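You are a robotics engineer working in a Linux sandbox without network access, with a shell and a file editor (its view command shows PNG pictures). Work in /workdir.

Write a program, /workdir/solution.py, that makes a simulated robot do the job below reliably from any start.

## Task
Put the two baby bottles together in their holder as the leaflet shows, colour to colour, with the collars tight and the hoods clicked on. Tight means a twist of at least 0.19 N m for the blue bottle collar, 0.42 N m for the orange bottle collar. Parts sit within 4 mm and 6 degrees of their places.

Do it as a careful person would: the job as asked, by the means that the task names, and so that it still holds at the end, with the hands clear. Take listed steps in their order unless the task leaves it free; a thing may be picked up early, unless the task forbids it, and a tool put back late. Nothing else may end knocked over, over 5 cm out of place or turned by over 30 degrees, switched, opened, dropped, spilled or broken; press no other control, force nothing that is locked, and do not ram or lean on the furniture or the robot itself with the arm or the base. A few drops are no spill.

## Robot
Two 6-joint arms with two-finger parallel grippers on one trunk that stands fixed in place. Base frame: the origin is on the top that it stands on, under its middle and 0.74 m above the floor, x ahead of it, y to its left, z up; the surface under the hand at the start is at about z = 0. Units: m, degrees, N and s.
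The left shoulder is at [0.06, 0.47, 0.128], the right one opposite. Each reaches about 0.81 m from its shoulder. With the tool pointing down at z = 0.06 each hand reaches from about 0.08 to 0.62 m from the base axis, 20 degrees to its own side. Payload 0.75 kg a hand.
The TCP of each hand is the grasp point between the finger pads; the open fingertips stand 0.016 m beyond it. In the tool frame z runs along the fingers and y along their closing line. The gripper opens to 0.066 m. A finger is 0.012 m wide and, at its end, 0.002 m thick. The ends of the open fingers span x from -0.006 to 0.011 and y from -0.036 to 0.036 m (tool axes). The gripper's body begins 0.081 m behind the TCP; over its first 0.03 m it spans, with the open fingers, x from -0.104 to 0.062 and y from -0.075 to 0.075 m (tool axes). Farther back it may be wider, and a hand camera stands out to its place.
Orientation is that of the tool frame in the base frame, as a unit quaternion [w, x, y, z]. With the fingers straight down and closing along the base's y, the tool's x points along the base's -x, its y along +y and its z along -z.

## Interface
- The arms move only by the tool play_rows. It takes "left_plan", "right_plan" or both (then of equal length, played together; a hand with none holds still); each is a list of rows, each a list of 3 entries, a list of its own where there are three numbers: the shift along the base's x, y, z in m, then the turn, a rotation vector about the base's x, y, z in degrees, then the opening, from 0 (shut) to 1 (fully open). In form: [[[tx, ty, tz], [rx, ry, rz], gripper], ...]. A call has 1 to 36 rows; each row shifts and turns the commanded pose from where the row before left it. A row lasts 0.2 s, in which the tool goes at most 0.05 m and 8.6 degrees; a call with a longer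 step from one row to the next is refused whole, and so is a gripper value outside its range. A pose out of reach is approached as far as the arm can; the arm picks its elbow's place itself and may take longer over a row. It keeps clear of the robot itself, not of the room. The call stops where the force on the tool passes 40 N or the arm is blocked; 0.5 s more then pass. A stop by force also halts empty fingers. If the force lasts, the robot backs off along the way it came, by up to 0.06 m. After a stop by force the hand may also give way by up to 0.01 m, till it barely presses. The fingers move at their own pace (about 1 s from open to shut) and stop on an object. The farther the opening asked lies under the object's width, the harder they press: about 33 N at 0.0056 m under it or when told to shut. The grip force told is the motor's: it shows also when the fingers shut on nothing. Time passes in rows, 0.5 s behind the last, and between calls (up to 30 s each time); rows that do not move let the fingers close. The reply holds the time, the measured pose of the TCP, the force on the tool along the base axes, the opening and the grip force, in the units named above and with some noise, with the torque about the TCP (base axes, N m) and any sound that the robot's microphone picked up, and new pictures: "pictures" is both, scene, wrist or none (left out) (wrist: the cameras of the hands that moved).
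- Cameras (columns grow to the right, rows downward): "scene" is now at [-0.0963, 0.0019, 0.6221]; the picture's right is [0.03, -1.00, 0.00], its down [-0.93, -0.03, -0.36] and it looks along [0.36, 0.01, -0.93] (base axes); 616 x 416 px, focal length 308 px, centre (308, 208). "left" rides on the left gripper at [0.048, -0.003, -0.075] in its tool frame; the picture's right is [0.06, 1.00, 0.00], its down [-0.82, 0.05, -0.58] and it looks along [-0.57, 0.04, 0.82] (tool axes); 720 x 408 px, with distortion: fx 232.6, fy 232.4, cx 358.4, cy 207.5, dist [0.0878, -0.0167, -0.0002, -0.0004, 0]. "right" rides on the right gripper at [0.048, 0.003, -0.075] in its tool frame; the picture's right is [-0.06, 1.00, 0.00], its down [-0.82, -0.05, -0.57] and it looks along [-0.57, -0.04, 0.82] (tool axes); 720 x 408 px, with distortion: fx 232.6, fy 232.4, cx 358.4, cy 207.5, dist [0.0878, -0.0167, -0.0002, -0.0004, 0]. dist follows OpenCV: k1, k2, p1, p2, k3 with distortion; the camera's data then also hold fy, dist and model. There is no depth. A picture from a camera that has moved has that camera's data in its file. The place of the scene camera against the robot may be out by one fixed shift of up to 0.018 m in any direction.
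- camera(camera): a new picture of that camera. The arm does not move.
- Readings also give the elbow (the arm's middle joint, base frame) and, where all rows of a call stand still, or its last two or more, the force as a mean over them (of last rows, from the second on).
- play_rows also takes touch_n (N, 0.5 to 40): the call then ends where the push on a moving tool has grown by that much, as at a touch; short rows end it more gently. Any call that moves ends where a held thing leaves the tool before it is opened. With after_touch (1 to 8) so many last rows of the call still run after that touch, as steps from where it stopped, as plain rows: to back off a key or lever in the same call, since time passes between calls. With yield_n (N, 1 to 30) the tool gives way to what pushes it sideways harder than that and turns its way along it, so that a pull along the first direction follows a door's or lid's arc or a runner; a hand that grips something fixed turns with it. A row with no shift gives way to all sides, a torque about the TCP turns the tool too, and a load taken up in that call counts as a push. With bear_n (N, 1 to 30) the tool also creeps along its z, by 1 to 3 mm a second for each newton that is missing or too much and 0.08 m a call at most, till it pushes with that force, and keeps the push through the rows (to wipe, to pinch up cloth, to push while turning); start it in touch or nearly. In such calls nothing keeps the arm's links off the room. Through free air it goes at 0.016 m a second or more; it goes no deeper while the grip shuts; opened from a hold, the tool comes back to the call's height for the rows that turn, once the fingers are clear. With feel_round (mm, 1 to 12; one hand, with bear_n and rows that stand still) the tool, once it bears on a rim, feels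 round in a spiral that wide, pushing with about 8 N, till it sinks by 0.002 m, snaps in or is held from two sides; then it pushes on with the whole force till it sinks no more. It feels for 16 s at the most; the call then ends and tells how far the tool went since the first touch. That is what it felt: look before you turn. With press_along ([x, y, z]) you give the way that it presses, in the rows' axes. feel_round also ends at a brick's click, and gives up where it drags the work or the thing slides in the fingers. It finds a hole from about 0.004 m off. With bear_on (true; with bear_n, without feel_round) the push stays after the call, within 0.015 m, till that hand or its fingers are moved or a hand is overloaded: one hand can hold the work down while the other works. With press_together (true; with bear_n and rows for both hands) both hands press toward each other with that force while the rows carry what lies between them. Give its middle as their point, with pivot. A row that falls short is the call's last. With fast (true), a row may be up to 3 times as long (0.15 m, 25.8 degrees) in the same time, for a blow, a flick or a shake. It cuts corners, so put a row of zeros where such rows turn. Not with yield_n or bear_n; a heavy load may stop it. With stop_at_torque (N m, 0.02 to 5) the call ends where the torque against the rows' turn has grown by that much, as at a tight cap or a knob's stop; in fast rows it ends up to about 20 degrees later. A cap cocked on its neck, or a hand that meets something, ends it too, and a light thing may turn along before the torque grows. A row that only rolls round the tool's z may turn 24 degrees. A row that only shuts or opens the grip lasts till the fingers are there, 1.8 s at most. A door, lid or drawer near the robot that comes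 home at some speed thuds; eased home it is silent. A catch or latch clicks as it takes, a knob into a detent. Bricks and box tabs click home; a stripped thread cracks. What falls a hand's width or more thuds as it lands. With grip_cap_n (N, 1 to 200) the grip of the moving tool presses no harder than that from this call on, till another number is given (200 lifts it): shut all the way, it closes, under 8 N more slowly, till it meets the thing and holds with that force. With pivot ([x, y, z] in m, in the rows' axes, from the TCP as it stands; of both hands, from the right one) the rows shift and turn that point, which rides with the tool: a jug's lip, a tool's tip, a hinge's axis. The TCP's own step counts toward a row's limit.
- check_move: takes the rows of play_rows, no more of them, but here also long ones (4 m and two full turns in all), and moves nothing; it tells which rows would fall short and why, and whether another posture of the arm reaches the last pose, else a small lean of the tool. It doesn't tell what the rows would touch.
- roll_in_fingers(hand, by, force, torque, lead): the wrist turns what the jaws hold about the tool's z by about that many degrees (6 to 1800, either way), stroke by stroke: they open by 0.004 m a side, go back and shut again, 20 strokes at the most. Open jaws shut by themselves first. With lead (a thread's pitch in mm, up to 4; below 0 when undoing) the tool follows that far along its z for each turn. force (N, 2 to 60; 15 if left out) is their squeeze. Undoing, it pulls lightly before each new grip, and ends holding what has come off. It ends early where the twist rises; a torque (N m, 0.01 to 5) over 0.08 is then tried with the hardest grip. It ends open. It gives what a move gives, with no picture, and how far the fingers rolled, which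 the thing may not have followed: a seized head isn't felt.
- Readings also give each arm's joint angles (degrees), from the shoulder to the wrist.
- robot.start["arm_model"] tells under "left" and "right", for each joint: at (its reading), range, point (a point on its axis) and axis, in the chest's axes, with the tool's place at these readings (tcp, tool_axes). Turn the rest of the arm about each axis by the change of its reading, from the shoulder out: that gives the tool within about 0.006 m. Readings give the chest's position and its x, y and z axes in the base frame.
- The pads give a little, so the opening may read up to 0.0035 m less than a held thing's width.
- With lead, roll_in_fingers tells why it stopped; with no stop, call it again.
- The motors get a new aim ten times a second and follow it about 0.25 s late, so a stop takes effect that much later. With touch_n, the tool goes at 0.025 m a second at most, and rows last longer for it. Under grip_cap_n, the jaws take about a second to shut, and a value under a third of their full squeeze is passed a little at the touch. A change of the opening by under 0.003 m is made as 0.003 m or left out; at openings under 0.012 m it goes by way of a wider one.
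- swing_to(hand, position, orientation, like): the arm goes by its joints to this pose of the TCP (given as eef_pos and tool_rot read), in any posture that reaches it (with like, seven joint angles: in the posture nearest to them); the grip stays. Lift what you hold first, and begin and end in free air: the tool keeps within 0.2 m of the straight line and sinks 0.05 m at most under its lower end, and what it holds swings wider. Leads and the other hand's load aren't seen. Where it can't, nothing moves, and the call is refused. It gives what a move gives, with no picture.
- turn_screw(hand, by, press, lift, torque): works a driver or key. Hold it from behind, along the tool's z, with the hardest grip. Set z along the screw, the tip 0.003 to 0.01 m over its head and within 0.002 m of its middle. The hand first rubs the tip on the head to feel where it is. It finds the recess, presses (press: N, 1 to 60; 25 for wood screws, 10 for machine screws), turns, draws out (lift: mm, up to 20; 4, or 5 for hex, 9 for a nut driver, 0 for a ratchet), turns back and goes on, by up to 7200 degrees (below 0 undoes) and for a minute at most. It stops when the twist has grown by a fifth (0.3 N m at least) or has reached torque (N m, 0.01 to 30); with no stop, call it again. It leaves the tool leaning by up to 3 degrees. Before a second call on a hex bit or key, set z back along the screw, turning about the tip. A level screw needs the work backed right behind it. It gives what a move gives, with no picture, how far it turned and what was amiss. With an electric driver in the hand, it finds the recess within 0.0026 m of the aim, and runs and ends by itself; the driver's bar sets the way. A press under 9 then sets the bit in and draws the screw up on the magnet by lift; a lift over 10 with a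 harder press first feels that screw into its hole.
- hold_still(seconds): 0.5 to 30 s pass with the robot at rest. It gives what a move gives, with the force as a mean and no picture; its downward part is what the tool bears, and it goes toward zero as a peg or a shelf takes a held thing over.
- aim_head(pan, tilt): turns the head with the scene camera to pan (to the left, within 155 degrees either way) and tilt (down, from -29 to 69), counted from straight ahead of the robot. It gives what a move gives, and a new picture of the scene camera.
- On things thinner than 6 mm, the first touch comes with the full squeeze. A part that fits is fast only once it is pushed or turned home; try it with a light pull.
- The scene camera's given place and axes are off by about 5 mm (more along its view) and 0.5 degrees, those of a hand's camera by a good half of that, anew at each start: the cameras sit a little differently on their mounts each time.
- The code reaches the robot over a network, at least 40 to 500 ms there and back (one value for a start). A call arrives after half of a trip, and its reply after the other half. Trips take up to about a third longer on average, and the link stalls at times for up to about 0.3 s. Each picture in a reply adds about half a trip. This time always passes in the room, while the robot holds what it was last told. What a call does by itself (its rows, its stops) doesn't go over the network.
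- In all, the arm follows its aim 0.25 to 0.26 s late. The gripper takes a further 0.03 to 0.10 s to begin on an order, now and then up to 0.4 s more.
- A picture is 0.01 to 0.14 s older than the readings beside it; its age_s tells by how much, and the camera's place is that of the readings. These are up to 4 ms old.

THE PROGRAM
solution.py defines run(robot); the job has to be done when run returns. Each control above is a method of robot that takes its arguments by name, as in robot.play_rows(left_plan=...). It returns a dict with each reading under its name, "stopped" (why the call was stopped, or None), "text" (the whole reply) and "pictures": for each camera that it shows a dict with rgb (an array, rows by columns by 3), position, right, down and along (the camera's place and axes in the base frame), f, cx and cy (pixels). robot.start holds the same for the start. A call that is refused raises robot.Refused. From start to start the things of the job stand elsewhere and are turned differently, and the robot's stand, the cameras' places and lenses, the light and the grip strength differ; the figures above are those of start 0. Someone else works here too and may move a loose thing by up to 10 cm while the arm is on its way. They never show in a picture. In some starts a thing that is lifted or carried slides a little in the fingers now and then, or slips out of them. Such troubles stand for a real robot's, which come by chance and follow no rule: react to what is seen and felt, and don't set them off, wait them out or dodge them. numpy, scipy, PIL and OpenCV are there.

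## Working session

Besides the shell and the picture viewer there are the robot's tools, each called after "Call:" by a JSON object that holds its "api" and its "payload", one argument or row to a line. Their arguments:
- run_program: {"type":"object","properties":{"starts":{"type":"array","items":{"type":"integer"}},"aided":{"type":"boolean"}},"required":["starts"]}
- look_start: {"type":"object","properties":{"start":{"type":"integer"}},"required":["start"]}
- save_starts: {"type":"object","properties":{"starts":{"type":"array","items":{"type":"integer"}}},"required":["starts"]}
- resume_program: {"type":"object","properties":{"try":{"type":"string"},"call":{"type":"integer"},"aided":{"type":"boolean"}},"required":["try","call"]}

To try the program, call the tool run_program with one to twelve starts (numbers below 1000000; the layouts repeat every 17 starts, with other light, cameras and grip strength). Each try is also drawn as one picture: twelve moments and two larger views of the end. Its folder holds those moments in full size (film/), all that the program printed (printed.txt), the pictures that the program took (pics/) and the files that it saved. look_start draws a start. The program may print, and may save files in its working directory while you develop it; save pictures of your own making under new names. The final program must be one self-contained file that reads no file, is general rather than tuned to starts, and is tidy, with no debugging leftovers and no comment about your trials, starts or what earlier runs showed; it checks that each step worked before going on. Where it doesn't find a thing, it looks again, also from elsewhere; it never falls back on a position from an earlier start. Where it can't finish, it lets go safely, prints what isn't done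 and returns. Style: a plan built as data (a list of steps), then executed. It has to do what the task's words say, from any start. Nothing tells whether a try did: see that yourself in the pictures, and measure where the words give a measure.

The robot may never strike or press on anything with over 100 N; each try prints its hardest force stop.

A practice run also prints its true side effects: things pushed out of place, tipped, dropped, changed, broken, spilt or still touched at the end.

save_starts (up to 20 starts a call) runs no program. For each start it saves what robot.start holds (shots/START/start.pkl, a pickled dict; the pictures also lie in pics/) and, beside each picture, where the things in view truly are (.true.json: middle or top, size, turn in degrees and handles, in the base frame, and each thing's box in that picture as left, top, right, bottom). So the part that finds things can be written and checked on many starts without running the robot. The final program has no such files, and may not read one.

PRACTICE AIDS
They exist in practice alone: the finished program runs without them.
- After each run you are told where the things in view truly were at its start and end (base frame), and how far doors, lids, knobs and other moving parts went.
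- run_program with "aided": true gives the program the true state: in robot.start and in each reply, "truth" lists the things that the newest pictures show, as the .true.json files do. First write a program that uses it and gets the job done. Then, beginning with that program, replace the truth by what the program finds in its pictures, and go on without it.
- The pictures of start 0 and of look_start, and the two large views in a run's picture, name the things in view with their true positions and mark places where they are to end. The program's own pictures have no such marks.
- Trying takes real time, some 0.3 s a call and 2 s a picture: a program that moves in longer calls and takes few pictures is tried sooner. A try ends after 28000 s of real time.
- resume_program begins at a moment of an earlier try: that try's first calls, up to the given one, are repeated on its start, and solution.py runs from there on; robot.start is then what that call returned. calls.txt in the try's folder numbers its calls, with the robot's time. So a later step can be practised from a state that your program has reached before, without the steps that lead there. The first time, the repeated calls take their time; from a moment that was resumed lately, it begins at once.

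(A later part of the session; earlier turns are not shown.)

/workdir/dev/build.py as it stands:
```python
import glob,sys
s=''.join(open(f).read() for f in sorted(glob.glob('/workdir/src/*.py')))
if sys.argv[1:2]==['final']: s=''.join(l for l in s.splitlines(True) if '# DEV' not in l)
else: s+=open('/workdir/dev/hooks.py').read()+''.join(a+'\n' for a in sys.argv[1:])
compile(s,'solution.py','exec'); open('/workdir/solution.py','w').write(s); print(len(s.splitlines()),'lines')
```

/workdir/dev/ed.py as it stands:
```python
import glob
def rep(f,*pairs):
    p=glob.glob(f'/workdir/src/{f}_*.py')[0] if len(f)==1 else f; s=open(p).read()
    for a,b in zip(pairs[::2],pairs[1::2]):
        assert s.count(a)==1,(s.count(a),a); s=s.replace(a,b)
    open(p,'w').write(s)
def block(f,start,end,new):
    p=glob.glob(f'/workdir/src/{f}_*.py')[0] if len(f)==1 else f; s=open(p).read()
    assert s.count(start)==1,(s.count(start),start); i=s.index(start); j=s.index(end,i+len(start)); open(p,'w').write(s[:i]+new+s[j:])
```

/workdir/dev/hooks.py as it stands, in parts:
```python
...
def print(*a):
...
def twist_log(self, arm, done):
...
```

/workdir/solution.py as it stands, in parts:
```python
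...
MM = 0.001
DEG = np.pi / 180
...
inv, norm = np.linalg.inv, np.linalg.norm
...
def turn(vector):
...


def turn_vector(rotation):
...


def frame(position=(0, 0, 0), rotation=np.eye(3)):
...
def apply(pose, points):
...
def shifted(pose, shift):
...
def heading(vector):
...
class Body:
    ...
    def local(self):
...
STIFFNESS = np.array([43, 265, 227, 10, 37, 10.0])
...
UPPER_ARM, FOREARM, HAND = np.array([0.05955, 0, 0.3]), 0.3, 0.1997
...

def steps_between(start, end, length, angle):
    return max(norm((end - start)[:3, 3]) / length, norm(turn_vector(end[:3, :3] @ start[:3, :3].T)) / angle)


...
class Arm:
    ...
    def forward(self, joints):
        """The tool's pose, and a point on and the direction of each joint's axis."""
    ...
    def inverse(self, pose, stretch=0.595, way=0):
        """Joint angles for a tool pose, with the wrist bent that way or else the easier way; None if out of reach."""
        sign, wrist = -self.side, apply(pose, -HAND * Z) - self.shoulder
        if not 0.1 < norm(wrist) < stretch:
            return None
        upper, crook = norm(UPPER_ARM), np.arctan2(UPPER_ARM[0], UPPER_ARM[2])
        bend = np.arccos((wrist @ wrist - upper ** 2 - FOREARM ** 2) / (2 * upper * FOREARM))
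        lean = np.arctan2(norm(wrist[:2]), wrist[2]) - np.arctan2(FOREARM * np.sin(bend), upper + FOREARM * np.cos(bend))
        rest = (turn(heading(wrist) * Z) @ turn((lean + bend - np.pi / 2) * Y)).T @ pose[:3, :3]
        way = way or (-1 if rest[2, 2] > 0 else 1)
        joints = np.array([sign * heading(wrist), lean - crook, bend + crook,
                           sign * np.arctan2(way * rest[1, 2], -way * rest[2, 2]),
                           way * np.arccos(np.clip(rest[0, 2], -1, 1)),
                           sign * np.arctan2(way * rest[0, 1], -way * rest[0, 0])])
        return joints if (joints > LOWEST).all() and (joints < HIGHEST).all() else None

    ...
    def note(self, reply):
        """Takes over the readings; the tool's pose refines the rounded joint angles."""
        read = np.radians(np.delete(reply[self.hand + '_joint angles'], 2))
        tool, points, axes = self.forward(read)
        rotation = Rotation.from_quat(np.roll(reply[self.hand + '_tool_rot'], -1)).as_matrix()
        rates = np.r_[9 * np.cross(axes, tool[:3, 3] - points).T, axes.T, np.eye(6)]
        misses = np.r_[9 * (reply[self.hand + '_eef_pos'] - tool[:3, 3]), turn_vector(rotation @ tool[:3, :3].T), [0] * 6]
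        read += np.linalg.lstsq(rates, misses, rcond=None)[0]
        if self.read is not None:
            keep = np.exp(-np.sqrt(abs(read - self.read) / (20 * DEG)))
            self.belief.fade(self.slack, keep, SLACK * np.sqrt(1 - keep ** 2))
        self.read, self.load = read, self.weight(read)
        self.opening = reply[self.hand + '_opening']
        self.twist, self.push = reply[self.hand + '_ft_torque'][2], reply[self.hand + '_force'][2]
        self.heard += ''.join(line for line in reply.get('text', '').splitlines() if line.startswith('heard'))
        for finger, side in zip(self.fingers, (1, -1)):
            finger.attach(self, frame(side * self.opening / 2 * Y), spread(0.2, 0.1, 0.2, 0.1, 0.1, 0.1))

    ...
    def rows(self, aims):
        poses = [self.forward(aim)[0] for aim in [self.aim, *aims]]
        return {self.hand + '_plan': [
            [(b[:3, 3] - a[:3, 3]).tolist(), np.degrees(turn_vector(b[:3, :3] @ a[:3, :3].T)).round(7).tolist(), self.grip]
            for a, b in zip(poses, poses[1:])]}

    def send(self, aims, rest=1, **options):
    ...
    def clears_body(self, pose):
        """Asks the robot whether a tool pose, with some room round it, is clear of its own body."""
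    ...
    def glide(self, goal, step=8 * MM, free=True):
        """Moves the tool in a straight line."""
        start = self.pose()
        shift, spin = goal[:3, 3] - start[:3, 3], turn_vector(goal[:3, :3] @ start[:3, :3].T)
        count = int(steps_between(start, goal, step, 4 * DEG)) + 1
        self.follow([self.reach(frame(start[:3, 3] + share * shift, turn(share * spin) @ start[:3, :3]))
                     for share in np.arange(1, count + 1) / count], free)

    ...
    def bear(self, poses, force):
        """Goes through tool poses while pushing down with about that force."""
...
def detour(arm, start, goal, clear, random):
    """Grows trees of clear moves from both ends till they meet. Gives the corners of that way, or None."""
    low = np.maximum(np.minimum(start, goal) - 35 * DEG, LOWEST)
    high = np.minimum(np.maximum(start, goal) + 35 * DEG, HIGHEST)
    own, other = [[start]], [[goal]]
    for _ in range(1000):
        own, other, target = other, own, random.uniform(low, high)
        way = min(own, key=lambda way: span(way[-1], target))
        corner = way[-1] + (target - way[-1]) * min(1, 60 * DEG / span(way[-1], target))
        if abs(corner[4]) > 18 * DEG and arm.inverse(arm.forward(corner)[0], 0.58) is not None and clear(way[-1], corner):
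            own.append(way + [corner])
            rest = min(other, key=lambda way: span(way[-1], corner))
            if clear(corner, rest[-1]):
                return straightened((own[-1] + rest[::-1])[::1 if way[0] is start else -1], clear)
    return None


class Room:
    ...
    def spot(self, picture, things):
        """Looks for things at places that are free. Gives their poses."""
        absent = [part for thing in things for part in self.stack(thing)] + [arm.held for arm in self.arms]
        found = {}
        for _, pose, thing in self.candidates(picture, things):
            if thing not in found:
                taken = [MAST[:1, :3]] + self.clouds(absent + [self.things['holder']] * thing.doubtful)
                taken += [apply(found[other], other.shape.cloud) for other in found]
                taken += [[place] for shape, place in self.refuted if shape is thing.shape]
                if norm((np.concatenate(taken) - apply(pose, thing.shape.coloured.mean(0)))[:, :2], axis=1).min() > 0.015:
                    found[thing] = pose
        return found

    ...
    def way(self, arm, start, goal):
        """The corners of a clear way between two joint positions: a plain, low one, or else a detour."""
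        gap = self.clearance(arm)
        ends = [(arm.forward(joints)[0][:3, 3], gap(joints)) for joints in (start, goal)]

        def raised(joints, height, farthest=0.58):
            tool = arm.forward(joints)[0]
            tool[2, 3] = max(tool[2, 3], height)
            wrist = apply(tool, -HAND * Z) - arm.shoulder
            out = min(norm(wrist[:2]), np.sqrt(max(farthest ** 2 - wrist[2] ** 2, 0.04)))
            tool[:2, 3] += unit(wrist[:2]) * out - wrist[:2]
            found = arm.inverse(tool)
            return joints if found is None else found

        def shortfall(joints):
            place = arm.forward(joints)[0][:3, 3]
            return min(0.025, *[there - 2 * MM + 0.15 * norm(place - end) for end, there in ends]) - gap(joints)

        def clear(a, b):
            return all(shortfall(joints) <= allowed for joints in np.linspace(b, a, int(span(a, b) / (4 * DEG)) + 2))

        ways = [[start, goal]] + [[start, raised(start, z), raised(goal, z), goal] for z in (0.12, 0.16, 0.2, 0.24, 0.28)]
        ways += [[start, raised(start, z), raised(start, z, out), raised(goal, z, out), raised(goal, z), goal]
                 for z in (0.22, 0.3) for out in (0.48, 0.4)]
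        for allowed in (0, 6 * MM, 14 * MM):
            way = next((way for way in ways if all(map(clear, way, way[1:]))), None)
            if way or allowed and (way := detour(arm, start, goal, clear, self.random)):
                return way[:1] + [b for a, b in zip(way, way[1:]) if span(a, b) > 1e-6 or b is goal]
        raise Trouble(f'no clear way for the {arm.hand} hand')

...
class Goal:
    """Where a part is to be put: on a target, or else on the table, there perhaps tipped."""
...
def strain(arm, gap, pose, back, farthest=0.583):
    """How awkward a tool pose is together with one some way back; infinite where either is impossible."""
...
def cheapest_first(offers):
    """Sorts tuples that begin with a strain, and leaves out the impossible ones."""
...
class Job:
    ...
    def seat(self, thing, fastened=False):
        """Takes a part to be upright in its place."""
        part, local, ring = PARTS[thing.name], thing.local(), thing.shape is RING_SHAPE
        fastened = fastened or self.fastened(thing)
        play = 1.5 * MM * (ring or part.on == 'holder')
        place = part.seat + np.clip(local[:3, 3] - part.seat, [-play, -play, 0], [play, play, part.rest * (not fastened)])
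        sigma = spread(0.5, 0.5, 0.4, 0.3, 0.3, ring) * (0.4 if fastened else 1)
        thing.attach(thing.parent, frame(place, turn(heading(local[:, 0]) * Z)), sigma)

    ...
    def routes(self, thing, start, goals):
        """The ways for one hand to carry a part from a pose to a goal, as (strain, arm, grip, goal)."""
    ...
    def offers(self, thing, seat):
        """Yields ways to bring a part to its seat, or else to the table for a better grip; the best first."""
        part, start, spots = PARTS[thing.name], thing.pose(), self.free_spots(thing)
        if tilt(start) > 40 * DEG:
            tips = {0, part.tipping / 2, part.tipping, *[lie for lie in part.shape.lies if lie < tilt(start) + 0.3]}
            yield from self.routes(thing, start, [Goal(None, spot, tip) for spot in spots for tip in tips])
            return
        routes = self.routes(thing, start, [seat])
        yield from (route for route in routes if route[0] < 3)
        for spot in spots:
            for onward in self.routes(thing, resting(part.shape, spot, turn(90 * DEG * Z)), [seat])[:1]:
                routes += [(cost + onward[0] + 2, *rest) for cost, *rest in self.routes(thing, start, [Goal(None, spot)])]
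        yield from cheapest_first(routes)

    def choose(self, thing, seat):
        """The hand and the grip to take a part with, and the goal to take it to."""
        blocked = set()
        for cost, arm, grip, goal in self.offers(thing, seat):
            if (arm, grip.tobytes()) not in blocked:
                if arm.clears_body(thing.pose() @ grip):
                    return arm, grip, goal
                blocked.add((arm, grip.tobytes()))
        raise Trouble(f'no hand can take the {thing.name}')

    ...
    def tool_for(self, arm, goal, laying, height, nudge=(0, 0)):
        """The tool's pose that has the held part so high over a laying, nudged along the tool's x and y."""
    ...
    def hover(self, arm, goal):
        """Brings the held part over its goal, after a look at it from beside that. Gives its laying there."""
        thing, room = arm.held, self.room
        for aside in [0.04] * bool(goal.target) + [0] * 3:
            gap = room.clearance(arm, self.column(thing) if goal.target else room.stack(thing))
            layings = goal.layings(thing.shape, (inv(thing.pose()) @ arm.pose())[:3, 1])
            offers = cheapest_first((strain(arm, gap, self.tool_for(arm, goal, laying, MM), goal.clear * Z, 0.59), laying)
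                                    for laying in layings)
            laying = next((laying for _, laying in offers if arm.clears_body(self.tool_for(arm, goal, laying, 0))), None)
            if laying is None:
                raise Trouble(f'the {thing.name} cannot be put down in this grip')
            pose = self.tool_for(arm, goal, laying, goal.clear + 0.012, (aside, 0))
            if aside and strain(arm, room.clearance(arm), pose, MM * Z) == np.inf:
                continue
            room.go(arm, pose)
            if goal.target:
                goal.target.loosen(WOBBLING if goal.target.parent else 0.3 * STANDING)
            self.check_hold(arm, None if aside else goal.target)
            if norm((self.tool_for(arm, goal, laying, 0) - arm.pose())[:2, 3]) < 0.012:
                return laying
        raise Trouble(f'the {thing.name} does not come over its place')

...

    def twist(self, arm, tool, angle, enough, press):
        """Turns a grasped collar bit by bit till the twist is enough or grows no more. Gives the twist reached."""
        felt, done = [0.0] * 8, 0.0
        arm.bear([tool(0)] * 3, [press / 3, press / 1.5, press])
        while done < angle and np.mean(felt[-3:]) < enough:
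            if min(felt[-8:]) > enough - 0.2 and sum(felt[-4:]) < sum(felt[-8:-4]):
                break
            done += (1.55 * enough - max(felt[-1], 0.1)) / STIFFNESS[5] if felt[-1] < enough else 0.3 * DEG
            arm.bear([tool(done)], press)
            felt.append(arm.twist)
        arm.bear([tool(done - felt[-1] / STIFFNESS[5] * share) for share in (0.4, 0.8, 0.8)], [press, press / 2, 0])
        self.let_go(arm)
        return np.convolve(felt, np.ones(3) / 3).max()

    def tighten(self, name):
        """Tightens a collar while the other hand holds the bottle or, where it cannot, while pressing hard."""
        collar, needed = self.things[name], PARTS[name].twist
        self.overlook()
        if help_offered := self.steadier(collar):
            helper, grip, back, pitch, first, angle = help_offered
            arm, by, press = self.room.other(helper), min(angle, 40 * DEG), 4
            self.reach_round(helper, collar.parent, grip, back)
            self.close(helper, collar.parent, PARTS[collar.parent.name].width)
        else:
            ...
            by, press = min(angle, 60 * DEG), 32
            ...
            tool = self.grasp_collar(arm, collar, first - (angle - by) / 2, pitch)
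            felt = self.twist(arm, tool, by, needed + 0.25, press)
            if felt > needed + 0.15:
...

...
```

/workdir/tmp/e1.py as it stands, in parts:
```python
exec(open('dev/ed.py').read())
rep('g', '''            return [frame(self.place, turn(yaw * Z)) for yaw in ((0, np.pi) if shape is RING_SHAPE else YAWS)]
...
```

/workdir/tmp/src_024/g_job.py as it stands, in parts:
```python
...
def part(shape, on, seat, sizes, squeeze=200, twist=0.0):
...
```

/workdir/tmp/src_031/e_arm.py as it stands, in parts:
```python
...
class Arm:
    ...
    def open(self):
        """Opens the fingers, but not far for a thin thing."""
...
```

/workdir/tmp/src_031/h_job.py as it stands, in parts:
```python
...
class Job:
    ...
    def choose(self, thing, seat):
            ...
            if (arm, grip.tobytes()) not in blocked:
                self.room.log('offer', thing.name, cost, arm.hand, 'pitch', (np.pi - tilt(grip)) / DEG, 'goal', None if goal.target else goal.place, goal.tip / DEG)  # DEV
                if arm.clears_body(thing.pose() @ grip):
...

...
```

```bash
cd /workdir && sed -i "s/a\['centre'\]\[2\]>.1265/a['centre'][2]>(.1265 if col=='blue' else .1255)/" dev/relyaw.py; python3 dev/relyaw.py 031; python3 dev/relyaw.py 029;  python3 dev/relyaw.py 025; python3 - <<'EOF'
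import re,ast
for r in ('025_start9','025_start0','024_start2'):
    o=[];last=99
    for l in open(f'/workdir/runs/{r}/log.txt'):
        if ' twist ' in l and 'coll' in l:
            w=l.split(); T={n:y for n,z,y,t in map(ast.literal_eval,re.findall(r"\('[^)]*\)",l))}
            c=[k for k in T if 'coll' in k][0]; b=[k for k in T if 'bott' in k]
            if float(w[2])<last: o.append('\n  '+c)
            last=float(w[2])
            if b: o.append(f"{w[3]}@{(T[c]-T[b[0]])%360:.0f}/{T[b[0]]:.0f}")
    print(r,' '.join(o))
EOF
```

```text
start103  blue screwed -10.0 tight 0.0  orange screwed -4.0 tight -0.3
start11  blue screwed -10.0 tight 0.0  orange screwed -5.0 tight -2.0
start4  blue screwed -11.0 tight -0.7  orange screwed -3.0 tight -1.3
start9  blue screwed 0.0 tight 0.5  orange screwed -4.0 tight -1.0
start12  blue screwed -12.0 tight 0.0  orange screwed -3.0 tight -2.0
start17  blue screwed -9.0 tight 0.0  orange screwed -3.0 tight 1.0
start18  blue screwed -13.3 tight -0.5  orange screwed -5.0 tight -1.5
start19  blue screwed -12.0 tight -0.5  orange screwed -6.0 tight -3.0
start20  blue screwed -7.0 tight 0.5  orange screwed -4.0 tight -2.3
start21  blue screwed -10.5 tight -0.5  orange screwed -6.5 tight -2.3
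start22  blue screwed -11.0 tight 0.0  orange screwed -5.5 tight -1.0
start23  blue screwed -0.5 tight 0.0  orange screwed -2.7 tight -0.5
start24  blue screwed -10.0 tight 0.5  orange screwed -52.0 tight -1.0
start25  blue screwed -12.0 tight 1.0  orange screwed -6.0 tight -3.0
start26  blue screwed -10.0 tight -1.0  orange screwed -6.0 tight -3.0
start33  blue screwed -10.5 tight -1.0  orange screwed -3.0 tight 0.5
start0  blue screwed -8.0 tight 0.0  orange screwed -2.0 tight 1.0
start4  blue screwed -5.3
start5
start9  blue screwed -11.0 tight -2.0  orange screwed -6.0 tight 2.5
025_start9 
  bbcoll 0.32@105/-65 0.33@105/-67 0.38@104/-68 0.3@103/-70 0.34@101/-71 0.33@100/-73 0.32@99/-74 0.33@98/-75 
  obcoll 0.44@8/-172 0.57@5/-172 0.6@5/-173 0.71@3/-173 0.58@2/-173 0.73@2/-174
025_start0 
  bbcoll 0.4@79/108 0.38@77/108 0.39@74/108 0.64@74/107 
  obcoll 0.59@282/84 0.61@281/83 0.59@281/82 0.53@280/82 0.63@280/81 0.77@280/80 0.68@279/80
024_start2 
  bbcoll 0.04@347/84 0.05@269/83 0.08@190/82 -0.08@122/80 
  bbcoll -0.06@95/79 0@69/78 -0.02@43/77 -0.03@18/76 0.01@350/76 -0.04@325/75 -0.03@299/74 -0.08@271/74 -0.06@245/73 -0.02@219/72 -0.03@192/72 -0.01@181/71 
  bbcoll -0.03@154/70 0.02@129/69 0.03@102/69 0.17@79/65 
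  bbcoll 0.13@78/63 0.17@75/61 0.17@73/58 0.2@71/55 0.18@70/52 0.18@69/49 0.14@68/46 0.17@67/43 0.2@66/39 0.19@65/35 0.25@66/30 0.26@66/25 0.27@66/20 0.1@315/-14 0.1@236/-15 0.06@158/-17 0.08@89/-18 
  obcoll 0.11@63/-19 0.06@36/-19 0.07@10/-20 0.1@344/-21 0.1@318/-22 0.15@292/-23 
  obcoll 0.05@290/-68 0.04@287/-68 0.02@284/-68 0.03@281/-68 0.04@278/-68 0.03@275/-68 0.06@272/-68 0.05@269/-68 0.07@266/-68 0.05@263/-68 -0.01@260/-68 0.08@257/-68 0.08@253/-68 0.04@250/-68 0.1@248/-68 0.09@245/-68 0.09@241/-68 0.11@239/-68 0.08@236/-68 0.09@233/-68 
  obcoll 0.11@230/-68 0.06@227/-68 0.05@224/-68 0.02@221/-68 0.04@219/-68 0.01@215/-68 0.02@212/-68 0.04@209/-68 0.03@206/-68 0.06@203/-68 0.04@200/-68 0.04@197/-68 0.06@194/-68 0.05@191/-68 0.11@188/-68 0.08@185/-68 0.13@182/-68 0.11@179/-68 0.07@176/-68 0.08@173/-68 
  obcoll 0.06@170/-68 0.07@167/-68 0.01@165/-68 0.02@161/-68 0.08@158/-68 0.04@156/-69 0.02@152/-68 0.04@149/-68 0.05@146/-68 0@143/-68 -0.01@140/-68 0.04@137/-68 0.02@134/-68 0.06@131/-68 0.12@128/-68 0.1@125/-68 0.11@122/-68 0.11@119/-68 0.11@116/-68 0.12@113/-68 
  obcoll 0.05@112/-69 0.05@109/-69 0.03@105/-69 0.05@102/-69 0.04@99/-69 -0.01@96/-69 0.01@93/-69 0.05@90/-69 0.01@87/-69 0.05@84/-69 0.07@81/-69 0.02@78/-69 0.09@75/-69 0.06@72/-69 0.14@69/-69 0.13@66/-69 0.06@63/-69 0.1@60/-69 0.06@57/-69 0.08@54/-69 
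  obcoll 0.07@52/-69 0.04@49/-69 0.16@46/-69 0.25@44/-69 0.37@42/-69 0.53@40/-69 0.68@37/-69
```

```bash
cd /workdir && cat > tmp/e2.py <<'EOF'
exec(open('dev/ed.py').read())
block('h', '    def twist(self', '        arm.bear([tool(done - felt', '''    def twist(self, arm, tool, angle, needed, press):
        """Turns a grasped collar bit by bit till the twist is ample or grows no more. Gives the twist reached."""
        felt, done, ample = [0.0] * 10, 0.0, needed + 0.32
        arm.bear([tool(0)] * 3, [press / 3, press / 1.5, press])
        while done < angle and np.mean(felt[-3:]) < ample:
            if min(felt[-10:]) > needed + 0.05 and sum(felt[-5:]) < sum(felt[-10:-5]):
                break
            done += (ample + 0.22 - max(felt[-1], 0.1)) / STIFFNESS[5] if felt[-1] < ample else 0.3 * DEG
            arm.bear([tool(done)], press)
            felt.append(arm.twist)
            self.room.twist_log(arm, done)  # DEV
''')
rep('h', "felt = self.twist(arm, tool, by, needed + 0.25, press)", "felt = self.twist(arm, tool, by, needed, press)",
"min(angle, 40 * DEG), 4", "min(angle, 40 * DEG), 8",
"for cost, arm, grip, goal in self.offers(thing, seat):", "for _, arm, grip, goal in self.offers(thing, seat):",
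"'offer', thing.name, cost,", "'offer', thing.name, _,",
'''        place = part.seat + np.clip(local[:3, 3] - part.seat, [-play, -play, 0], [play, play, part.rest * (not fastened)])
''', '''        miss = np.clip(local[:3, 3] - part.seat, [-play, -play, 0], [play, play, 0 if fastened else part.rest])
''',
"frame(place, turn(heading(local[:, 0]) * Z))", "frame(part.seat + miss, turn(heading(local[:, 0]) * Z))",
'''                routes += [(cost + onward[0] + 2, *rest) for cost, *rest in self.routes(thing, start, [Goal(None, spot)])]
''', '''                relays = self.routes(thing, start, [Goal(None, spot)])
                routes += [(cost + onward[0] + 2, *rest) for cost, *rest in relays]
''',
'''            offers = cheapest_first((strain(arm, gap, self.tool_for(arm, goal, laying, MM), goal.clear * Z, 0.59), laying)
                                    for laying in layings)
            laying = next((laying for _, laying in offers if arm.clears_body(self.tool_for(arm, goal, laying, 0))), None)
''', '''            tools = [self.tool_for(arm, goal, laying, 0) for laying in layings]
            offers = cheapest_first((strain(arm, gap, shifted(tool, MM * Z), goal.clear * Z, 0.59), laying, tool)
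                                    for laying, tool in zip(layings, tools))
            laying = next((laying for _, laying, tool in offers if arm.clears_body(tool)), None)
''')
rep('e', '''        lean = np.arctan2(norm(wrist[:2]), wrist[2]) - np.arctan2(FOREARM * np.sin(bend), upper + FOREARM * np.cos(bend))
''', '''        lean = np.arctan2(norm(wrist[:2]), wrist[2]) - np.arctan2(np.sin(bend), upper / FOREARM + np.cos(bend))
''',
'''        misses = np.r_[9 * (reply[self.hand + '_eef_pos'] - tool[:3, 3]), turn_vector(rotation @ tool[:3, :3].T), [0] * 6]
''', '''        shift = reply[self.hand + '_eef_pos'] - tool[:3, 3]
        misses = np.r_[9 * shift, turn_vector(rotation @ tool[:3, :3].T), np.zeros(6)]
''',
'''        return {self.hand + '_plan': [
            [(b[:3, 3] - a[:3, 3]).tolist(), np.degrees(turn_vector(b[:3, :3] @ a[:3, :3].T)).round(7).tolist(), self.grip]
            for a, b in zip(poses, poses[1:])]}
''', '''        return {self.hand + '_plan': [[shift.tolist(), np.degrees(spin).round(7).tolist(), self.grip]
                                      for shift, spin in map(motion, poses, poses[1:])]}
''',
'''def steps_between(start, end, length, angle):
    return max(norm((end - start)[:3, 3]) / length, norm(turn_vector(end[:3, :3] @ start[:3, :3].T)) / angle)
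''', '''def motion(start, end):
    """The shift and the turn vector from one pose to another."""
    return end[:3, 3] - start[:3, 3], turn_vector(end[:3, :3] @ start[:3, :3].T)


def steps_between(start, end, length, angle):
    shift, spin = motion(start, end)
    return max(norm(shift) / length, norm(spin) / angle)
''',
'''        shift, spin = goal[:3, 3] - start[:3, 3], turn_vector(goal[:3, :3] @ start[:3, :3].T)
''', '''        shift, spin = motion(start, goal)
''',
'''            if abs(miss[2]) > max(within, 1.2 * MM) or norm(miss[:2]) > within + 2 * MM \\
                    or norm(turn_vector(goal[:3, :3] @ tool[:3, :3].T)) > 1.2 * DEG:
''', '''            askew = norm(motion(tool, goal)[1]) > 1.2 * DEG
            if askew or abs(miss[2]) > max(within, 1.2 * MM) or norm(miss[:2]) > within + 2 * MM:
''')
rep('f', '''        if abs(corner[4]) > 18 * DEG and arm.inverse(arm.forward(corner)[0], 0.58) is not None and clear(way[-1], corner):
''', '''        usable = abs(corner[4]) > 18 * DEG and arm.inverse(arm.forward(corner)[0], 0.58) is not None
        if usable and clear(way[-1], corner):
''',
'''                if norm((np.concatenate(taken) - apply(pose, thing.shape.coloured.mean(0)))[:, :2], axis=1).min() > 0.015:
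''', '''                apart = np.concatenate(taken) - apply(pose, thing.shape.coloured.mean(0))
                if norm(apart[:, :2], axis=1).min() > 0.015:
''',
'''        ways = [[start, goal]] + [[start, raised(start, z), raised(goal, z), goal] for z in (0.12, 0.16, 0.2, 0.24, 0.28)]
''', '''        ways = [[start, goal]]
        ways += [[start, raised(start, z), raised(goal, z), goal] for z in (0.12, 0.16, 0.2, 0.24, 0.28)]
''')
EOF
python3 tmp/e2.py && python3 dev/build.py final && awk 'length>120{print FNR": "length}' solution.py; python3 dev/build.py
```

```text
1886 lines
2021 lines
```

Call:
{"api": "run_program", "payload": {
  "starts": [112,113,114,115,116,117,118,119,120,121,122,128],
  "aided": true
}}

```text
start 112: the program ran to its end; ended at 1116 s after 521 calls; force stops 0; side effects: none; picture: runs/032_start112/film.png
truly, at the start (base frame, m): bottle holder middle [0.207, 0.062, 0.015], turned -61.0 degrees; blue baby bottle middle [0.219, 0.228, 0.058], turned 94.0 degrees; bottle teat middle [0.191, 0.414, 0.021], turned -1.0 degrees; orange baby bottle middle [0.145, -0.191, 0.058], turned 81.0 degrees; bottle teat middle [0.061, -0.134, 0.021], turned 95.0 degrees; orange handle ring middle [0.29, -0.245, 0.025], turned 51.0 degrees; blue bottle collar middle [0.116, -0.345, 0.009], turned 56.0 degrees; blue bottle hood middle [0.06, 0.276, 0.022], turned -122.0 degrees; orange bottle collar middle [0.047, 0.093, 0.009], turned 56.0 degrees; orange bottle hood middle [-0.045, -0.226, 0.022], turned 168.0 degrees; leaflet middle [0.441, 0.045, 0.133], turned -90.0 degrees
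truly, at the end (base frame, m): bottle holder middle [0.207, 0.063, 0.015], turned -61.0 degrees; blue baby bottle middle [0.178, 0.114, 0.064], turned 6.0 degrees; orange baby bottle middle [0.237, 0.011, 0.064], turned 81.0 degrees; orange handle ring middle [0.237, 0.012, 0.085], turned 119.0 degrees; blue bottle collar middle [0.178, 0.114, 0.119], turned 159.0 degrees; blue bottle hood middle [0.178, 0.114, 0.143], turned -109.0 degrees; orange bottle collar middle [0.237, 0.011, 0.118], turned 117.0 degrees; orange bottle hood middle [0.237, 0.011, 0.143], turned 128.0 degrees; mug middle [0.48, 0.57, 0.048], turned -50.0 degrees; leaflet middle [0.441, 0.045, 0.133], turned -90.0 degrees
240 Trying to fit the orange collar: the orange collar has moved
521 Both bottles are put together.
521 pics 122 real 1307 cpu 81

start 113: the program ran to its end; ended at 1340 s after 571 calls; force stops 0; side effects: none; picture: runs/032_start113/film.png
truly, at the start (base frame, m): bottle holder middle [0.178, 0.141, 0.015], turned -77.0 degrees; blue baby bottle middle [0.019, 0.143, 0.058], turned -141.0 degrees; bottle teat middle [-0.003, 0.281, 0.021], turned 168.0 degrees; orange baby bottle middle [0.311, 0.117, 0.058], turned 106.0 degrees; bottle teat middle [0.097, -0.04, 0.021], turned -61.0 degrees; orange handle ring middle [0.024, -0.151, 0.025], turned -113.0 degrees; blue bottle collar middle [0.233, -0.345, 0.009], turned -120.0 degrees; blue bottle hood middle [0.298, 0.251, 0.022], turned -3.0 degrees; orange bottle collar middle [0.174, 0.33, 0.009], turned 176.0 degrees; orange bottle hood middle [0.277, -0.227, 0.022], turned 119.0 degrees; leaflet middle [0.469, 0.185, 0.133], turned -94.0 degrees; mug middle [0.53, 0.62, 0.048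], turned -50.0 degrees
truly, at the end (base frame, m): bottle holder middle [0.179, 0.141, 0.015], turned -78.0 degrees; blue baby bottle middle [0.167, 0.199, 0.064], turned 178.0 degrees; orange baby bottle middle [0.192, 0.083, 0.064], turned 86.0 degrees; orange handle ring middle [0.191, 0.083, 0.085], turned -78.0 degrees; blue bottle collar middle [0.167, 0.199, 0.119], turned -97.0 degrees; blue bottle hood middle [0.167, 0.199, 0.143], turned -21.0 degrees; orange bottle collar middle [0.192, 0.083, 0.118], turned 156.0 degrees; orange bottle hood middle [0.192, 0.083, 0.143], turned 148.0 degrees; leaflet middle [0.469, 0.185, 0.133], turned -94.0 degrees; mug middle [0.53, 0.62, 0.048], turned -50.0 degrees
92 Trying to fit the handle ring: the handle ring is not where it was
571 Both bottles are put together.
571 pics 132 real 1542 cpu 86

start 114: the program ran to its end; ended at 1480 s after 617 calls; force stops 0; side effects: none; picture: runs/032_start114/film.png
truly, at the start (base frame, m): bottle holder middle [0.243, 0.025, 0.015], turned 110.0 degrees; blue baby bottle middle [0.047, 0.275, 0.058], turned 137.0 degrees; bottle teat middle [0.06, 0.165, 0.021], turned -73.0 degrees; orange baby bottle middle [0.42, -0.332, 0.058], turned -110.0 degrees; bottle teat middle [0.063, -0.201, 0.021], turned 127.0 degrees; orange handle ring middle [0.265, -0.259, 0.025], turned 70.0 degrees; blue bottle collar middle [0.127, -0.296, 0.009], turned -52.0 degrees; blue bottle hood middle [0.114, 0.042, 0.022], turned 159.0 degrees; orange bottle collar middle [0.268, 0.206, 0.009], turned 148.0 degrees; orange bottle hood middle [0.211, -0.392, 0.022], turned -16.0 degrees; leaflet middle [0.492, 0.043, 0.133], turned -96.0 degrees
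truly, at the end (base frame, m): bottle holder middle [0.243, 0.025, 0.015], turned 109.0 degrees; blue baby bottle middle [0.223, 0.082, 0.064], turned 94.0 degrees; orange baby bottle middle [0.262, -0.031, 0.064], turned -54.0 degrees; orange handle ring middle [0.263, -0.031, 0.085], turned 109.0 degrees; blue bottle collar middle [0.223, 0.082, 0.119], turned -163.0 degrees; blue bottle hood middle [0.223, 0.082, 0.143], turned -150.0 degrees; orange bottle collar middle [0.262, -0.031, 0.118], turned 127.0 degrees; orange bottle hood middle [0.262, -0.031, 0.143], turned 13.0 degrees; mug middle [0.53, 0.52, 0.048], turned -50.0 degrees
65 Trying to fit the orange bottle: stopped in row 10 (right hand): the held thing left the tool; the commanded pose is now the measured one
202 Trying to fit the blue collar: the blue collar has moved
617 Both bottles are put together.
617 pics 142 real 1742 cpu 99

start 115: the program ran to its end; ended at 1184 s after 534 calls; force stops 0; side effects: none; picture: runs/032_start115/film.png
truly, at the start (base frame, m): bottle holder middle [0.188, 0.126, 0.015], turned -101.0 degrees; blue baby bottle middle [0.282, 0.323, 0.058], turned 164.0 degrees; bottle teat middle [0.251, 0.477, 0.021], turned -114.0 degrees; orange baby bottle middle [0.267, -0.058, 0.058], turned -155.0 degrees; bottle teat middle [0.306, 0.134, 0.021], turned 98.0 degrees; orange handle ring middle [0.342, -0.216, 0.025], turned 3.0 degrees; blue bottle collar middle [0.164, -0.179, 0.009], turned 27.0 degrees; blue bottle hood middle [0.172, 0.328, 0.022], turned 149.0 degrees; orange bottle collar middle [0.043, 0.133, 0.009], turned 94.0 degrees; orange bottle hood middle [0.156, -0.308, 0.022], turned -149.0 degrees; mug middle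 [0.53, 0.62, 0.048], turned -50.0 degrees; leaflet middle [0.47, 0.151, 0.133], turned -85.0 degrees
truly, at the end (base frame, m): bottle holder middle [0.188, 0.126, 0.015], turned -101.0 degrees; blue baby bottle middle [0.2, 0.184, 0.064], turned 60.0 degrees; orange baby bottle middle [0.176, 0.068, 0.064], turned -138.0 degrees; orange handle ring middle [0.175, 0.068, 0.085], turned 79.0 degrees; blue bottle collar middle [0.2, 0.184, 0.119], turned -33.0 degrees; blue bottle hood middle [0.2, 0.184, 0.143], turned 120.0 degrees; orange bottle collar middle [0.176, 0.068, 0.118], turned 116.0 degrees; orange bottle hood middle [0.176, 0.068, 0.143], turned -115.0 degrees; leaflet middle [0.47, 0.151, 0.133], turned -85.0 degrees; mug middle [0.53, 0.62, 0.048], turned -50.0 degrees
534 Both bottles are put together.
534 pics 123 real 1390 cpu 81

start 116: the program ran to its end; ended at 1276 s after 547 calls; force stops 0; side effects: none; picture: runs/032_start116/film.png
truly, at the start (base frame, m): bottle holder middle [0.172, -0.001, 0.015], turned -99.0 degrees; blue baby bottle middle [0.239, 0.184, 0.058], turned -174.0 degrees; bottle teat middle [0.316, 0.221, 0.021], turned 4.0 degrees; orange baby bottle middle [0.291, -0.165, 0.058], turned 78.0 degrees; bottle teat middle [0.092, -0.331, 0.021], turned -75.0 degrees; orange handle ring middle [0.321, -0.286, 0.025], turned 41.0 degrees; blue bottle collar middle [0.004, -0.229, 0.009], turned 26.0 degrees; blue bottle hood middle [0.226, 0.314, 0.022], turned -100.0 degrees; orange bottle collar middle [0.015, 0.19, 0.009], turned -159.0 degrees; orange bottle hood middle [0.213, -0.302, 0.022], turned -180.0 degrees; leaflet middle [0.487, 0.016, 0.133], turned -84.0 degrees
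truly, at the end (base frame, m): bottle holder middle [0.173, -0.001, 0.015], turned -99.0 degrees; blue baby bottle middle [0.182, 0.058, 0.064], turned 103.0 degrees; orange baby bottle middle [0.163, -0.06, 0.064], turned 112.0 degrees; bottle teat middle [0.163, -0.06, 0.137], turned -74.0 degrees; orange handle ring middle [0.163, -0.059, 0.085], turned 79.0 degrees; blue bottle collar middle [0.182, 0.058, 0.119], turned -71.0 degrees; blue bottle hood middle [0.182, 0.058, 0.143], turned -125.0 degrees; orange bottle collar middle [0.163, -0.06, 0.118], turned -141.0 degrees; orange bottle hood middle [0.163, -0.06, 0.143], turned -143.0 degrees; mug middle [0.53, 0.52, 0.048], turned -50.0 degrees
120 Trying to fit the blue teat: the blue teat has moved
547 Both bottles are put together.
547 pics 125 real 1497 cpu 83

start 117: the program ran to its end; ended at 1300 s after 556 calls; force stops 0; side effects: none; picture: runs/032_start117/film.png
truly, at the start (base frame, m): bottle holder middle [0.203, -0.032, 0.015], turned -91.0 degrees; blue baby bottle middle [0.249, 0.151, 0.058], turned -33.0 degrees; bottle teat middle [0.039, 0.138, 0.021], turned -31.0 degrees; orange baby bottle middle [0.321, -0.234, 0.058], turned 3.0 degrees; bottle teat middle [0.225, -0.233, 0.021], turned 25.0 degrees; orange handle ring middle [0.344, -0.375, 0.025], turned 114.0 degrees; blue bottle collar middle [0.083, -0.089, 0.009], turned 25.0 degrees; blue bottle hood middle [0.239, 0.261, 0.022], turned -51.0 degrees; orange bottle collar middle [0.142, 0.258, 0.009], turned -120.0 degrees; orange bottle hood middle [0.179, -0.321, 0.022], turned -100.0 degrees; leaflet middle [0.475, 0.079, 0.133], turned -101.0 degrees
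truly, at the end (base frame, m): bottle holder middle [0.203, -0.031, 0.015], turned -91.0 degrees; blue baby bottle middle [0.205, 0.028, 0.064], turned -110.0 degrees; orange baby bottle middle [0.202, -0.093, 0.064], turned 32.0 degrees; bottle teat middle [0.202, -0.093, 0.137], turned 39.0 degrees; orange handle ring middle [0.203, -0.092, 0.085], turned -91.0 degrees; blue bottle collar middle [0.205, 0.028, 0.119], turned -36.0 degrees; blue bottle hood middle [0.205, 0.028, 0.143], turned -88.0 degrees; orange bottle collar middle [0.202, -0.093, 0.118], turned -114.0 degrees; orange bottle hood middle [0.202, -0.093, 0.143], turned -87.0 degrees; mug middle [0.53, 0.52, 0.048], turned -50.0 degrees; leaflet middle [0.475, 0.079, 0.133], turned -101.0 degrees
556 Both bottles are put together.
556 pics 128 real 1490 cpu 89

start 118: the program ran to its end; ended at 1251 s after 580 calls; force stops 0; side effects: none; picture: runs/032_start118/film.png
truly, at the start (base frame, m): bottle holder middle [0.25, 0.058, 0.015], turned 58.0 degrees; blue baby bottle middle [0.055, 0.118, 0.058], turned -68.0 degrees; bottle teat middle [0.045, 0.315, 0.021], turned 16.0 degrees; orange baby bottle middle [0.034, -0.224, 0.058], turned 55.0 degrees; bottle teat middle [0.286, -0.257, 0.021], turned -8.0 degrees; orange handle ring middle [0.281, -0.14, 0.025], turned -179.0 degrees; blue bottle collar middle [0.204, -0.297, 0.009], turned -22.0 degrees; blue bottle hood middle [0.144, 0.305, 0.022], turned -176.0 degrees; orange bottle collar middle [0.07, 0.201, 0.009], turned -71.0 degrees; orange bottle hood middle [0.271, -0.384, 0.022], turned -80.0 degrees; leaflet middle [0.47, -0.055, 0.133], turned -92.0 degrees
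truly, at the end (base frame, m): bottle holder middle [0.25, 0.058, 0.015], turned 58.0 degrees; blue baby bottle middle [0.282, 0.108, 0.064], turned -106.0 degrees; orange baby bottle middle [0.217, 0.007, 0.064], turned 23.0 degrees; orange handle ring middle [0.217, 0.008, 0.085], turned -123.0 degrees; blue bottle collar middle [0.282, 0.108, 0.119], turned 74.0 degrees; blue bottle hood middle [0.282, 0.108, 0.143], turned -178.0 degrees; orange bottle collar middle [0.217, 0.007, 0.118], turned -59.0 degrees; orange bottle hood middle [0.217, 0.007, 0.143], turned -38.0 degrees; mug middle [0.53, 0.52, 0.048], turned -50.0 degrees; leaflet middle [0.47, -0.055, 0.133], turned -92.0 degrees
580 Both bottles are put together.
580 pics 130 real 1531 cpu 87

start 119: the program ran to its end; ended at 1331 s after 618 calls; force stops 0; side effects: none; picture: runs/032_start119/film.png
truly, at the start (base frame, m): bottle holder middle [0.133, -0.049, 0.015], turned -91.0 degrees; blue baby bottle middle [0.117, 0.133, 0.058], turned 179.0 degrees; bottle teat middle [0.097, 0.241, 0.021], turned 99.0 degrees; orange baby bottle middle [0.24, -0.238, 0.058], turned 61.0 degrees; bottle teat middle [0.014, -0.147, 0.021], turned 0.0 degrees; orange handle ring middle [0.157, -0.336, 0.025], turned -180.0 degrees; blue bottle collar middle [0.245, -0.15, 0.009], turned -111.0 degrees; blue bottle hood middle [0.247, 0.182, 0.022], turned 15.0 degrees; orange bottle collar middle [0.151, 0.319, 0.009], turned -113.0 degrees; orange bottle hood middle [-0.003, -0.253, 0.022], turned 128.0 degrees; leaflet middle [0.405, -0.119, 0.133], turned -88.0 degrees; mug middle [0.48, 0.47, 0.048], turned -50.0 degrees
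truly, at the end (base frame, m): bottle holder middle [0.134, -0.049, 0.015], turned -92.0 degrees; blue baby bottle middle [0.135, 0.012, 0.064], turned 105.0 degrees; orange baby bottle middle [0.133, -0.108, 0.064], turned 90.0 degrees; bottle teat middle [0.133, -0.108, 0.137], turned 2.0 degrees; orange handle ring middle [0.133, -0.107, 0.085], turned -92.0 degrees; blue bottle collar middle [0.135, 0.012, 0.119], turned 179.0 degrees; blue bottle hood middle [0.135, 0.012, 0.143], turned 2.0 degrees; orange bottle collar middle [0.133, -0.108, 0.118], turned 91.0 degrees; orange bottle hood middle [0.133, -0.108, 0.143], turned 99.0 degrees; mug middle [0.48, 0.47, 0.048], turned -50.0 degrees; leaflet middle [0.405, -0.119, 0.133], turned -88.0 degrees
618 Both bottles are put together.
618 pics 137 real 1615 cpu 99

start 120: the program ran to its end; ended at 1173 s after 551 calls; force stops 0; side effects: none; picture: runs/032_start120/film.png
truly, at the start (base frame, m): bottle holder middle [0.188, -0.098, 0.015], turned -89.0 degrees; blue baby bottle middle [0.07, 0.126, 0.058], turned 123.0 degrees; bottle teat middle [0.064, 0.237, 0.021], turned -154.0 degrees; orange baby bottle middle [0.309, -0.204, 0.058], turned -161.0 degrees; bottle teat middle [0.075, -0.242, 0.021], turned -31.0 degrees; orange handle ring middle [0.246, -0.494, 0.025], turned 132.0 degrees; blue bottle collar middle [0.119, -0.329, 0.009], turned -84.0 degrees; blue bottle hood middle [0.208, 0.282, 0.022], turned 79.0 degrees; orange bottle collar middle [0.296, 0.14, 0.009], turned -34.0 degrees; orange bottle hood middle [0.333, -0.29, 0.022], turned -177.0 degrees; mug middle [0.53, 0.42, 0.048], turned -50.0 degrees; leaflet middle [0.487, -0.166, 0.133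], turned -92.0 degrees
truly, at the end (base frame, m): bottle holder middle [0.187, -0.098, 0.015], turned -89.0 degrees; blue baby bottle middle [0.185, -0.038, 0.064], turned 93.0 degrees; orange baby bottle middle [0.187, -0.158, 0.064], turned -145.0 degrees; bottle teat middle [0.187, -0.157, 0.137], turned -64.0 degrees; orange handle ring middle [0.187, -0.158, 0.085], turned -90.0 degrees; blue bottle collar middle [0.185, -0.038, 0.119], turned -144.0 degrees; blue bottle hood middle [0.185, -0.038, 0.143], turned 66.0 degrees; orange bottle collar middle [0.187, -0.158, 0.118], turned -51.0 degrees; orange bottle hood middle [0.187, -0.158, 0.143], turned -149.0 degrees; mug middle [0.53, 0.42, 0.048], turned -50.0 degrees; leaflet middle [0.487, -0.166, 0.133], turned -92.0 degrees
551 Both bottles are put together.
551 pics 130 real 1369 cpu 92

start 121: the program ran to its end; ended at 1349 s after 666 calls; force stops 1, the hardest at 40 N; side effects: none; picture: runs/032_start121/film.png
truly, at the start (base frame, m): bottle holder middle [0.158, 0.047, 0.015], turned 99.0 degrees; blue baby bottle middle [0.024, 0.12, 0.058], turned 76.0 degrees; bottle teat middle [0.276, 0.097, 0.021], turned -133.0 degrees; orange baby bottle middle [0.041, -0.168, 0.058], turned 0.0 degrees; bottle teat middle [0.238, -0.211, 0.021], turned -121.0 degrees; orange handle ring middle [0.43, -0.283, 0.025], turned 179.0 degrees; blue bottle collar middle [-0.007, -0.322, 0.009], turned -41.0 degrees; blue bottle hood middle [0.212, 0.222, 0.022], turned -106.0 degrees; orange bottle collar middle [0.272, 0.332, 0.009], turned 72.0 degrees; orange bottle hood middle [0.123, -0.337, 0.022], turned -132.0 degrees; leaflet middle [0.461, 0.058, 0.133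], turned -93.0 degrees
truly, at the end (base frame, m): bottle holder middle [0.158, 0.048, 0.015], turned 99.0 degrees; blue baby bottle middle [0.148, 0.108, 0.064], turned -3.0 degrees; orange baby bottle middle [0.166, -0.01, 0.064], turned -8.0 degrees; orange handle ring middle [0.167, -0.01, 0.085], turned -81.0 degrees; blue bottle collar middle [0.148, 0.108, 0.119], turned -31.0 degrees; blue bottle hood middle [0.148, 0.108, 0.143], turned -114.0 degrees; orange bottle collar middle [0.166, -0.01, 0.118], turned 13.0 degrees; orange bottle hood middle [0.177, -0.017, 0.143], turned -47.0 degrees; mug middle [0.53, 0.52, 0.048], turned -50.0 degrees; leaflet middle [0.461, 0.058, 0.133], turned -93.0 degrees
196 Trying to fit the blue collar: the blue collar cannot be put down in this grip
503 Trying to click the blue hood: stopped in row 3 (left hand): the force on the tool passed its limit at 40 N (the readings are from after the stop); the commande
601 Trying to fit the orange hood: the orange hood does not sit right
623 Trying to fit the orange hood: the orange teat does not show
630 Trying to fit the orange hood: the orange teat does not show
637 Trying to fit the orange hood: the orange teat does not show
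644 Trying to fit the orange hood: the orange teat does not show
651 Trying to fit the orange hood: the orange teat does not show
658 Trying to fit the orange hood: the orange teat does not show
665 Trying to fit the orange hood: the orange teat does not show
666 Not done: fit the orange hood, click the orange hood, review the work
666 pics 156 real 1647 cpu 110

start 122: the program ran to its end; ended at 1372 s after 607 calls; force stops 0; side effects: none; picture: runs/032_start122/film.png
truly, at the start (base frame, m): bottle holder middle [0.175, -0.029, 0.015], turned 102.0 degrees; blue baby bottle middle [0.077, 0.231, 0.058], turned -172.0 degrees; bottle teat middle [0.323, 0.273, 0.021], turned -180.0 degrees; orange baby bottle middle [0.315, -0.087, 0.058], turned 165.0 degrees; bottle teat middle [0.208, 0.135, 0.021], turned -7.0 degrees; orange handle ring middle [0.218, -0.243, 0.025], turned 173.0 degrees; blue bottle collar middle [0.22, -0.464, 0.009], turned -30.0 degrees; blue bottle hood middle [0.24, 0.274, 0.022], turned 40.0 degrees; orange bottle collar middle [0.311, 0.102, 0.009], turned 94.0 degrees; orange bottle hood middle [0.063, -0.21, 0.022], turned 36.0 degrees; leaflet middle [0.491, -0.05, 0.133], turned -97.0 degrees; mug middle [0.53, 0.52, 0.048], turned -50.0 degrees
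truly, at the end (base frame, m): bottle holder middle [0.175, -0.029, 0.015], turned 102.0 degrees; blue baby bottle middle [0.162, 0.031, 0.064], turned 124.0 degrees; orange baby bottle middle [0.186, -0.089, 0.064], turned -180.0 degrees; bottle teat middle [0.186, -0.089, 0.137], turned -36.0 degrees; orange handle ring middle [0.186, -0.089, 0.085], turned -79.0 degrees; blue bottle collar middle [0.162, 0.031, 0.119], turned 84.0 degrees; blue bottle hood middle [0.162, 0.031, 0.143], turned 6.0 degrees; orange bottle collar middle [0.186, -0.089, 0.118], turned 67.0 degrees; orange bottle hood middle [0.186, -0.089, 0.143], turned 17.0 degrees; mug middle [0.53, 0.52, 0.048], turned -50.0 degrees
89 Trying to fit the handle ring: the handle ring has moved
607 Both bottles are put together.
607 pics 140 real 1672 cpu 91

start 128: the program ran to its end; ended at 1398 s after 647 calls; force stops 0; side effects: none; picture: runs/032_start128/film.png
truly, at the start (base frame, m): bottle holder middle [0.286, 0.189, 0.015], turned 75.0 degrees; blue baby bottle middle [0.153, 0.044, 0.058], turned -18.0 degrees; bottle teat middle [0.171, 0.226, 0.021], turned 68.0 degrees; orange baby bottle middle [0.0, -0.104, 0.058], turned -147.0 degrees; bottle teat middle [0.308, -0.166, 0.021], turned 43.0 degrees; orange handle ring middle [0.216, -0.392, 0.025], turned -32.0 degrees; blue bottle collar middle [0.214, -0.119, 0.009], turned 79.0 degrees; blue bottle hood middle [0.13, 0.331, 0.022], turned -143.0 degrees; orange bottle collar middle [0.064, 0.093, 0.009], turned 162.0 degrees; orange bottle hood middle [0.096, -0.266, 0.022], turned 133.0 degrees; leaflet middle [0.486, 0.006, 0.133], turned -86.0 degrees
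truly, at the end (base frame, m): bottle holder middle [0.284, 0.192, 0.015], turned 74.0 degrees; blue baby bottle middle [0.3, 0.249, 0.064], turned -146.0 degrees; orange baby bottle middle [0.267, 0.135, 0.064], turned -177.0 degrees; orange handle ring middle [0.267, 0.134, 0.085], turned 74.0 degrees; blue bottle collar middle [0.3, 0.249, 0.119], turned -41.0 degrees; blue bottle hood middle [0.3, 0.249, 0.143], turned -100.0 degrees; orange bottle collar middle [0.267, 0.135, 0.118], turned -166.0 degrees; orange bottle hood middle [0.267, 0.135, 0.143], turned 150.0 degrees; mug middle [0.53, 0.57, 0.048], turned -50.0 degrees
647 Both bottles are put together.
647 pics 140 real 1704 cpu 85
```

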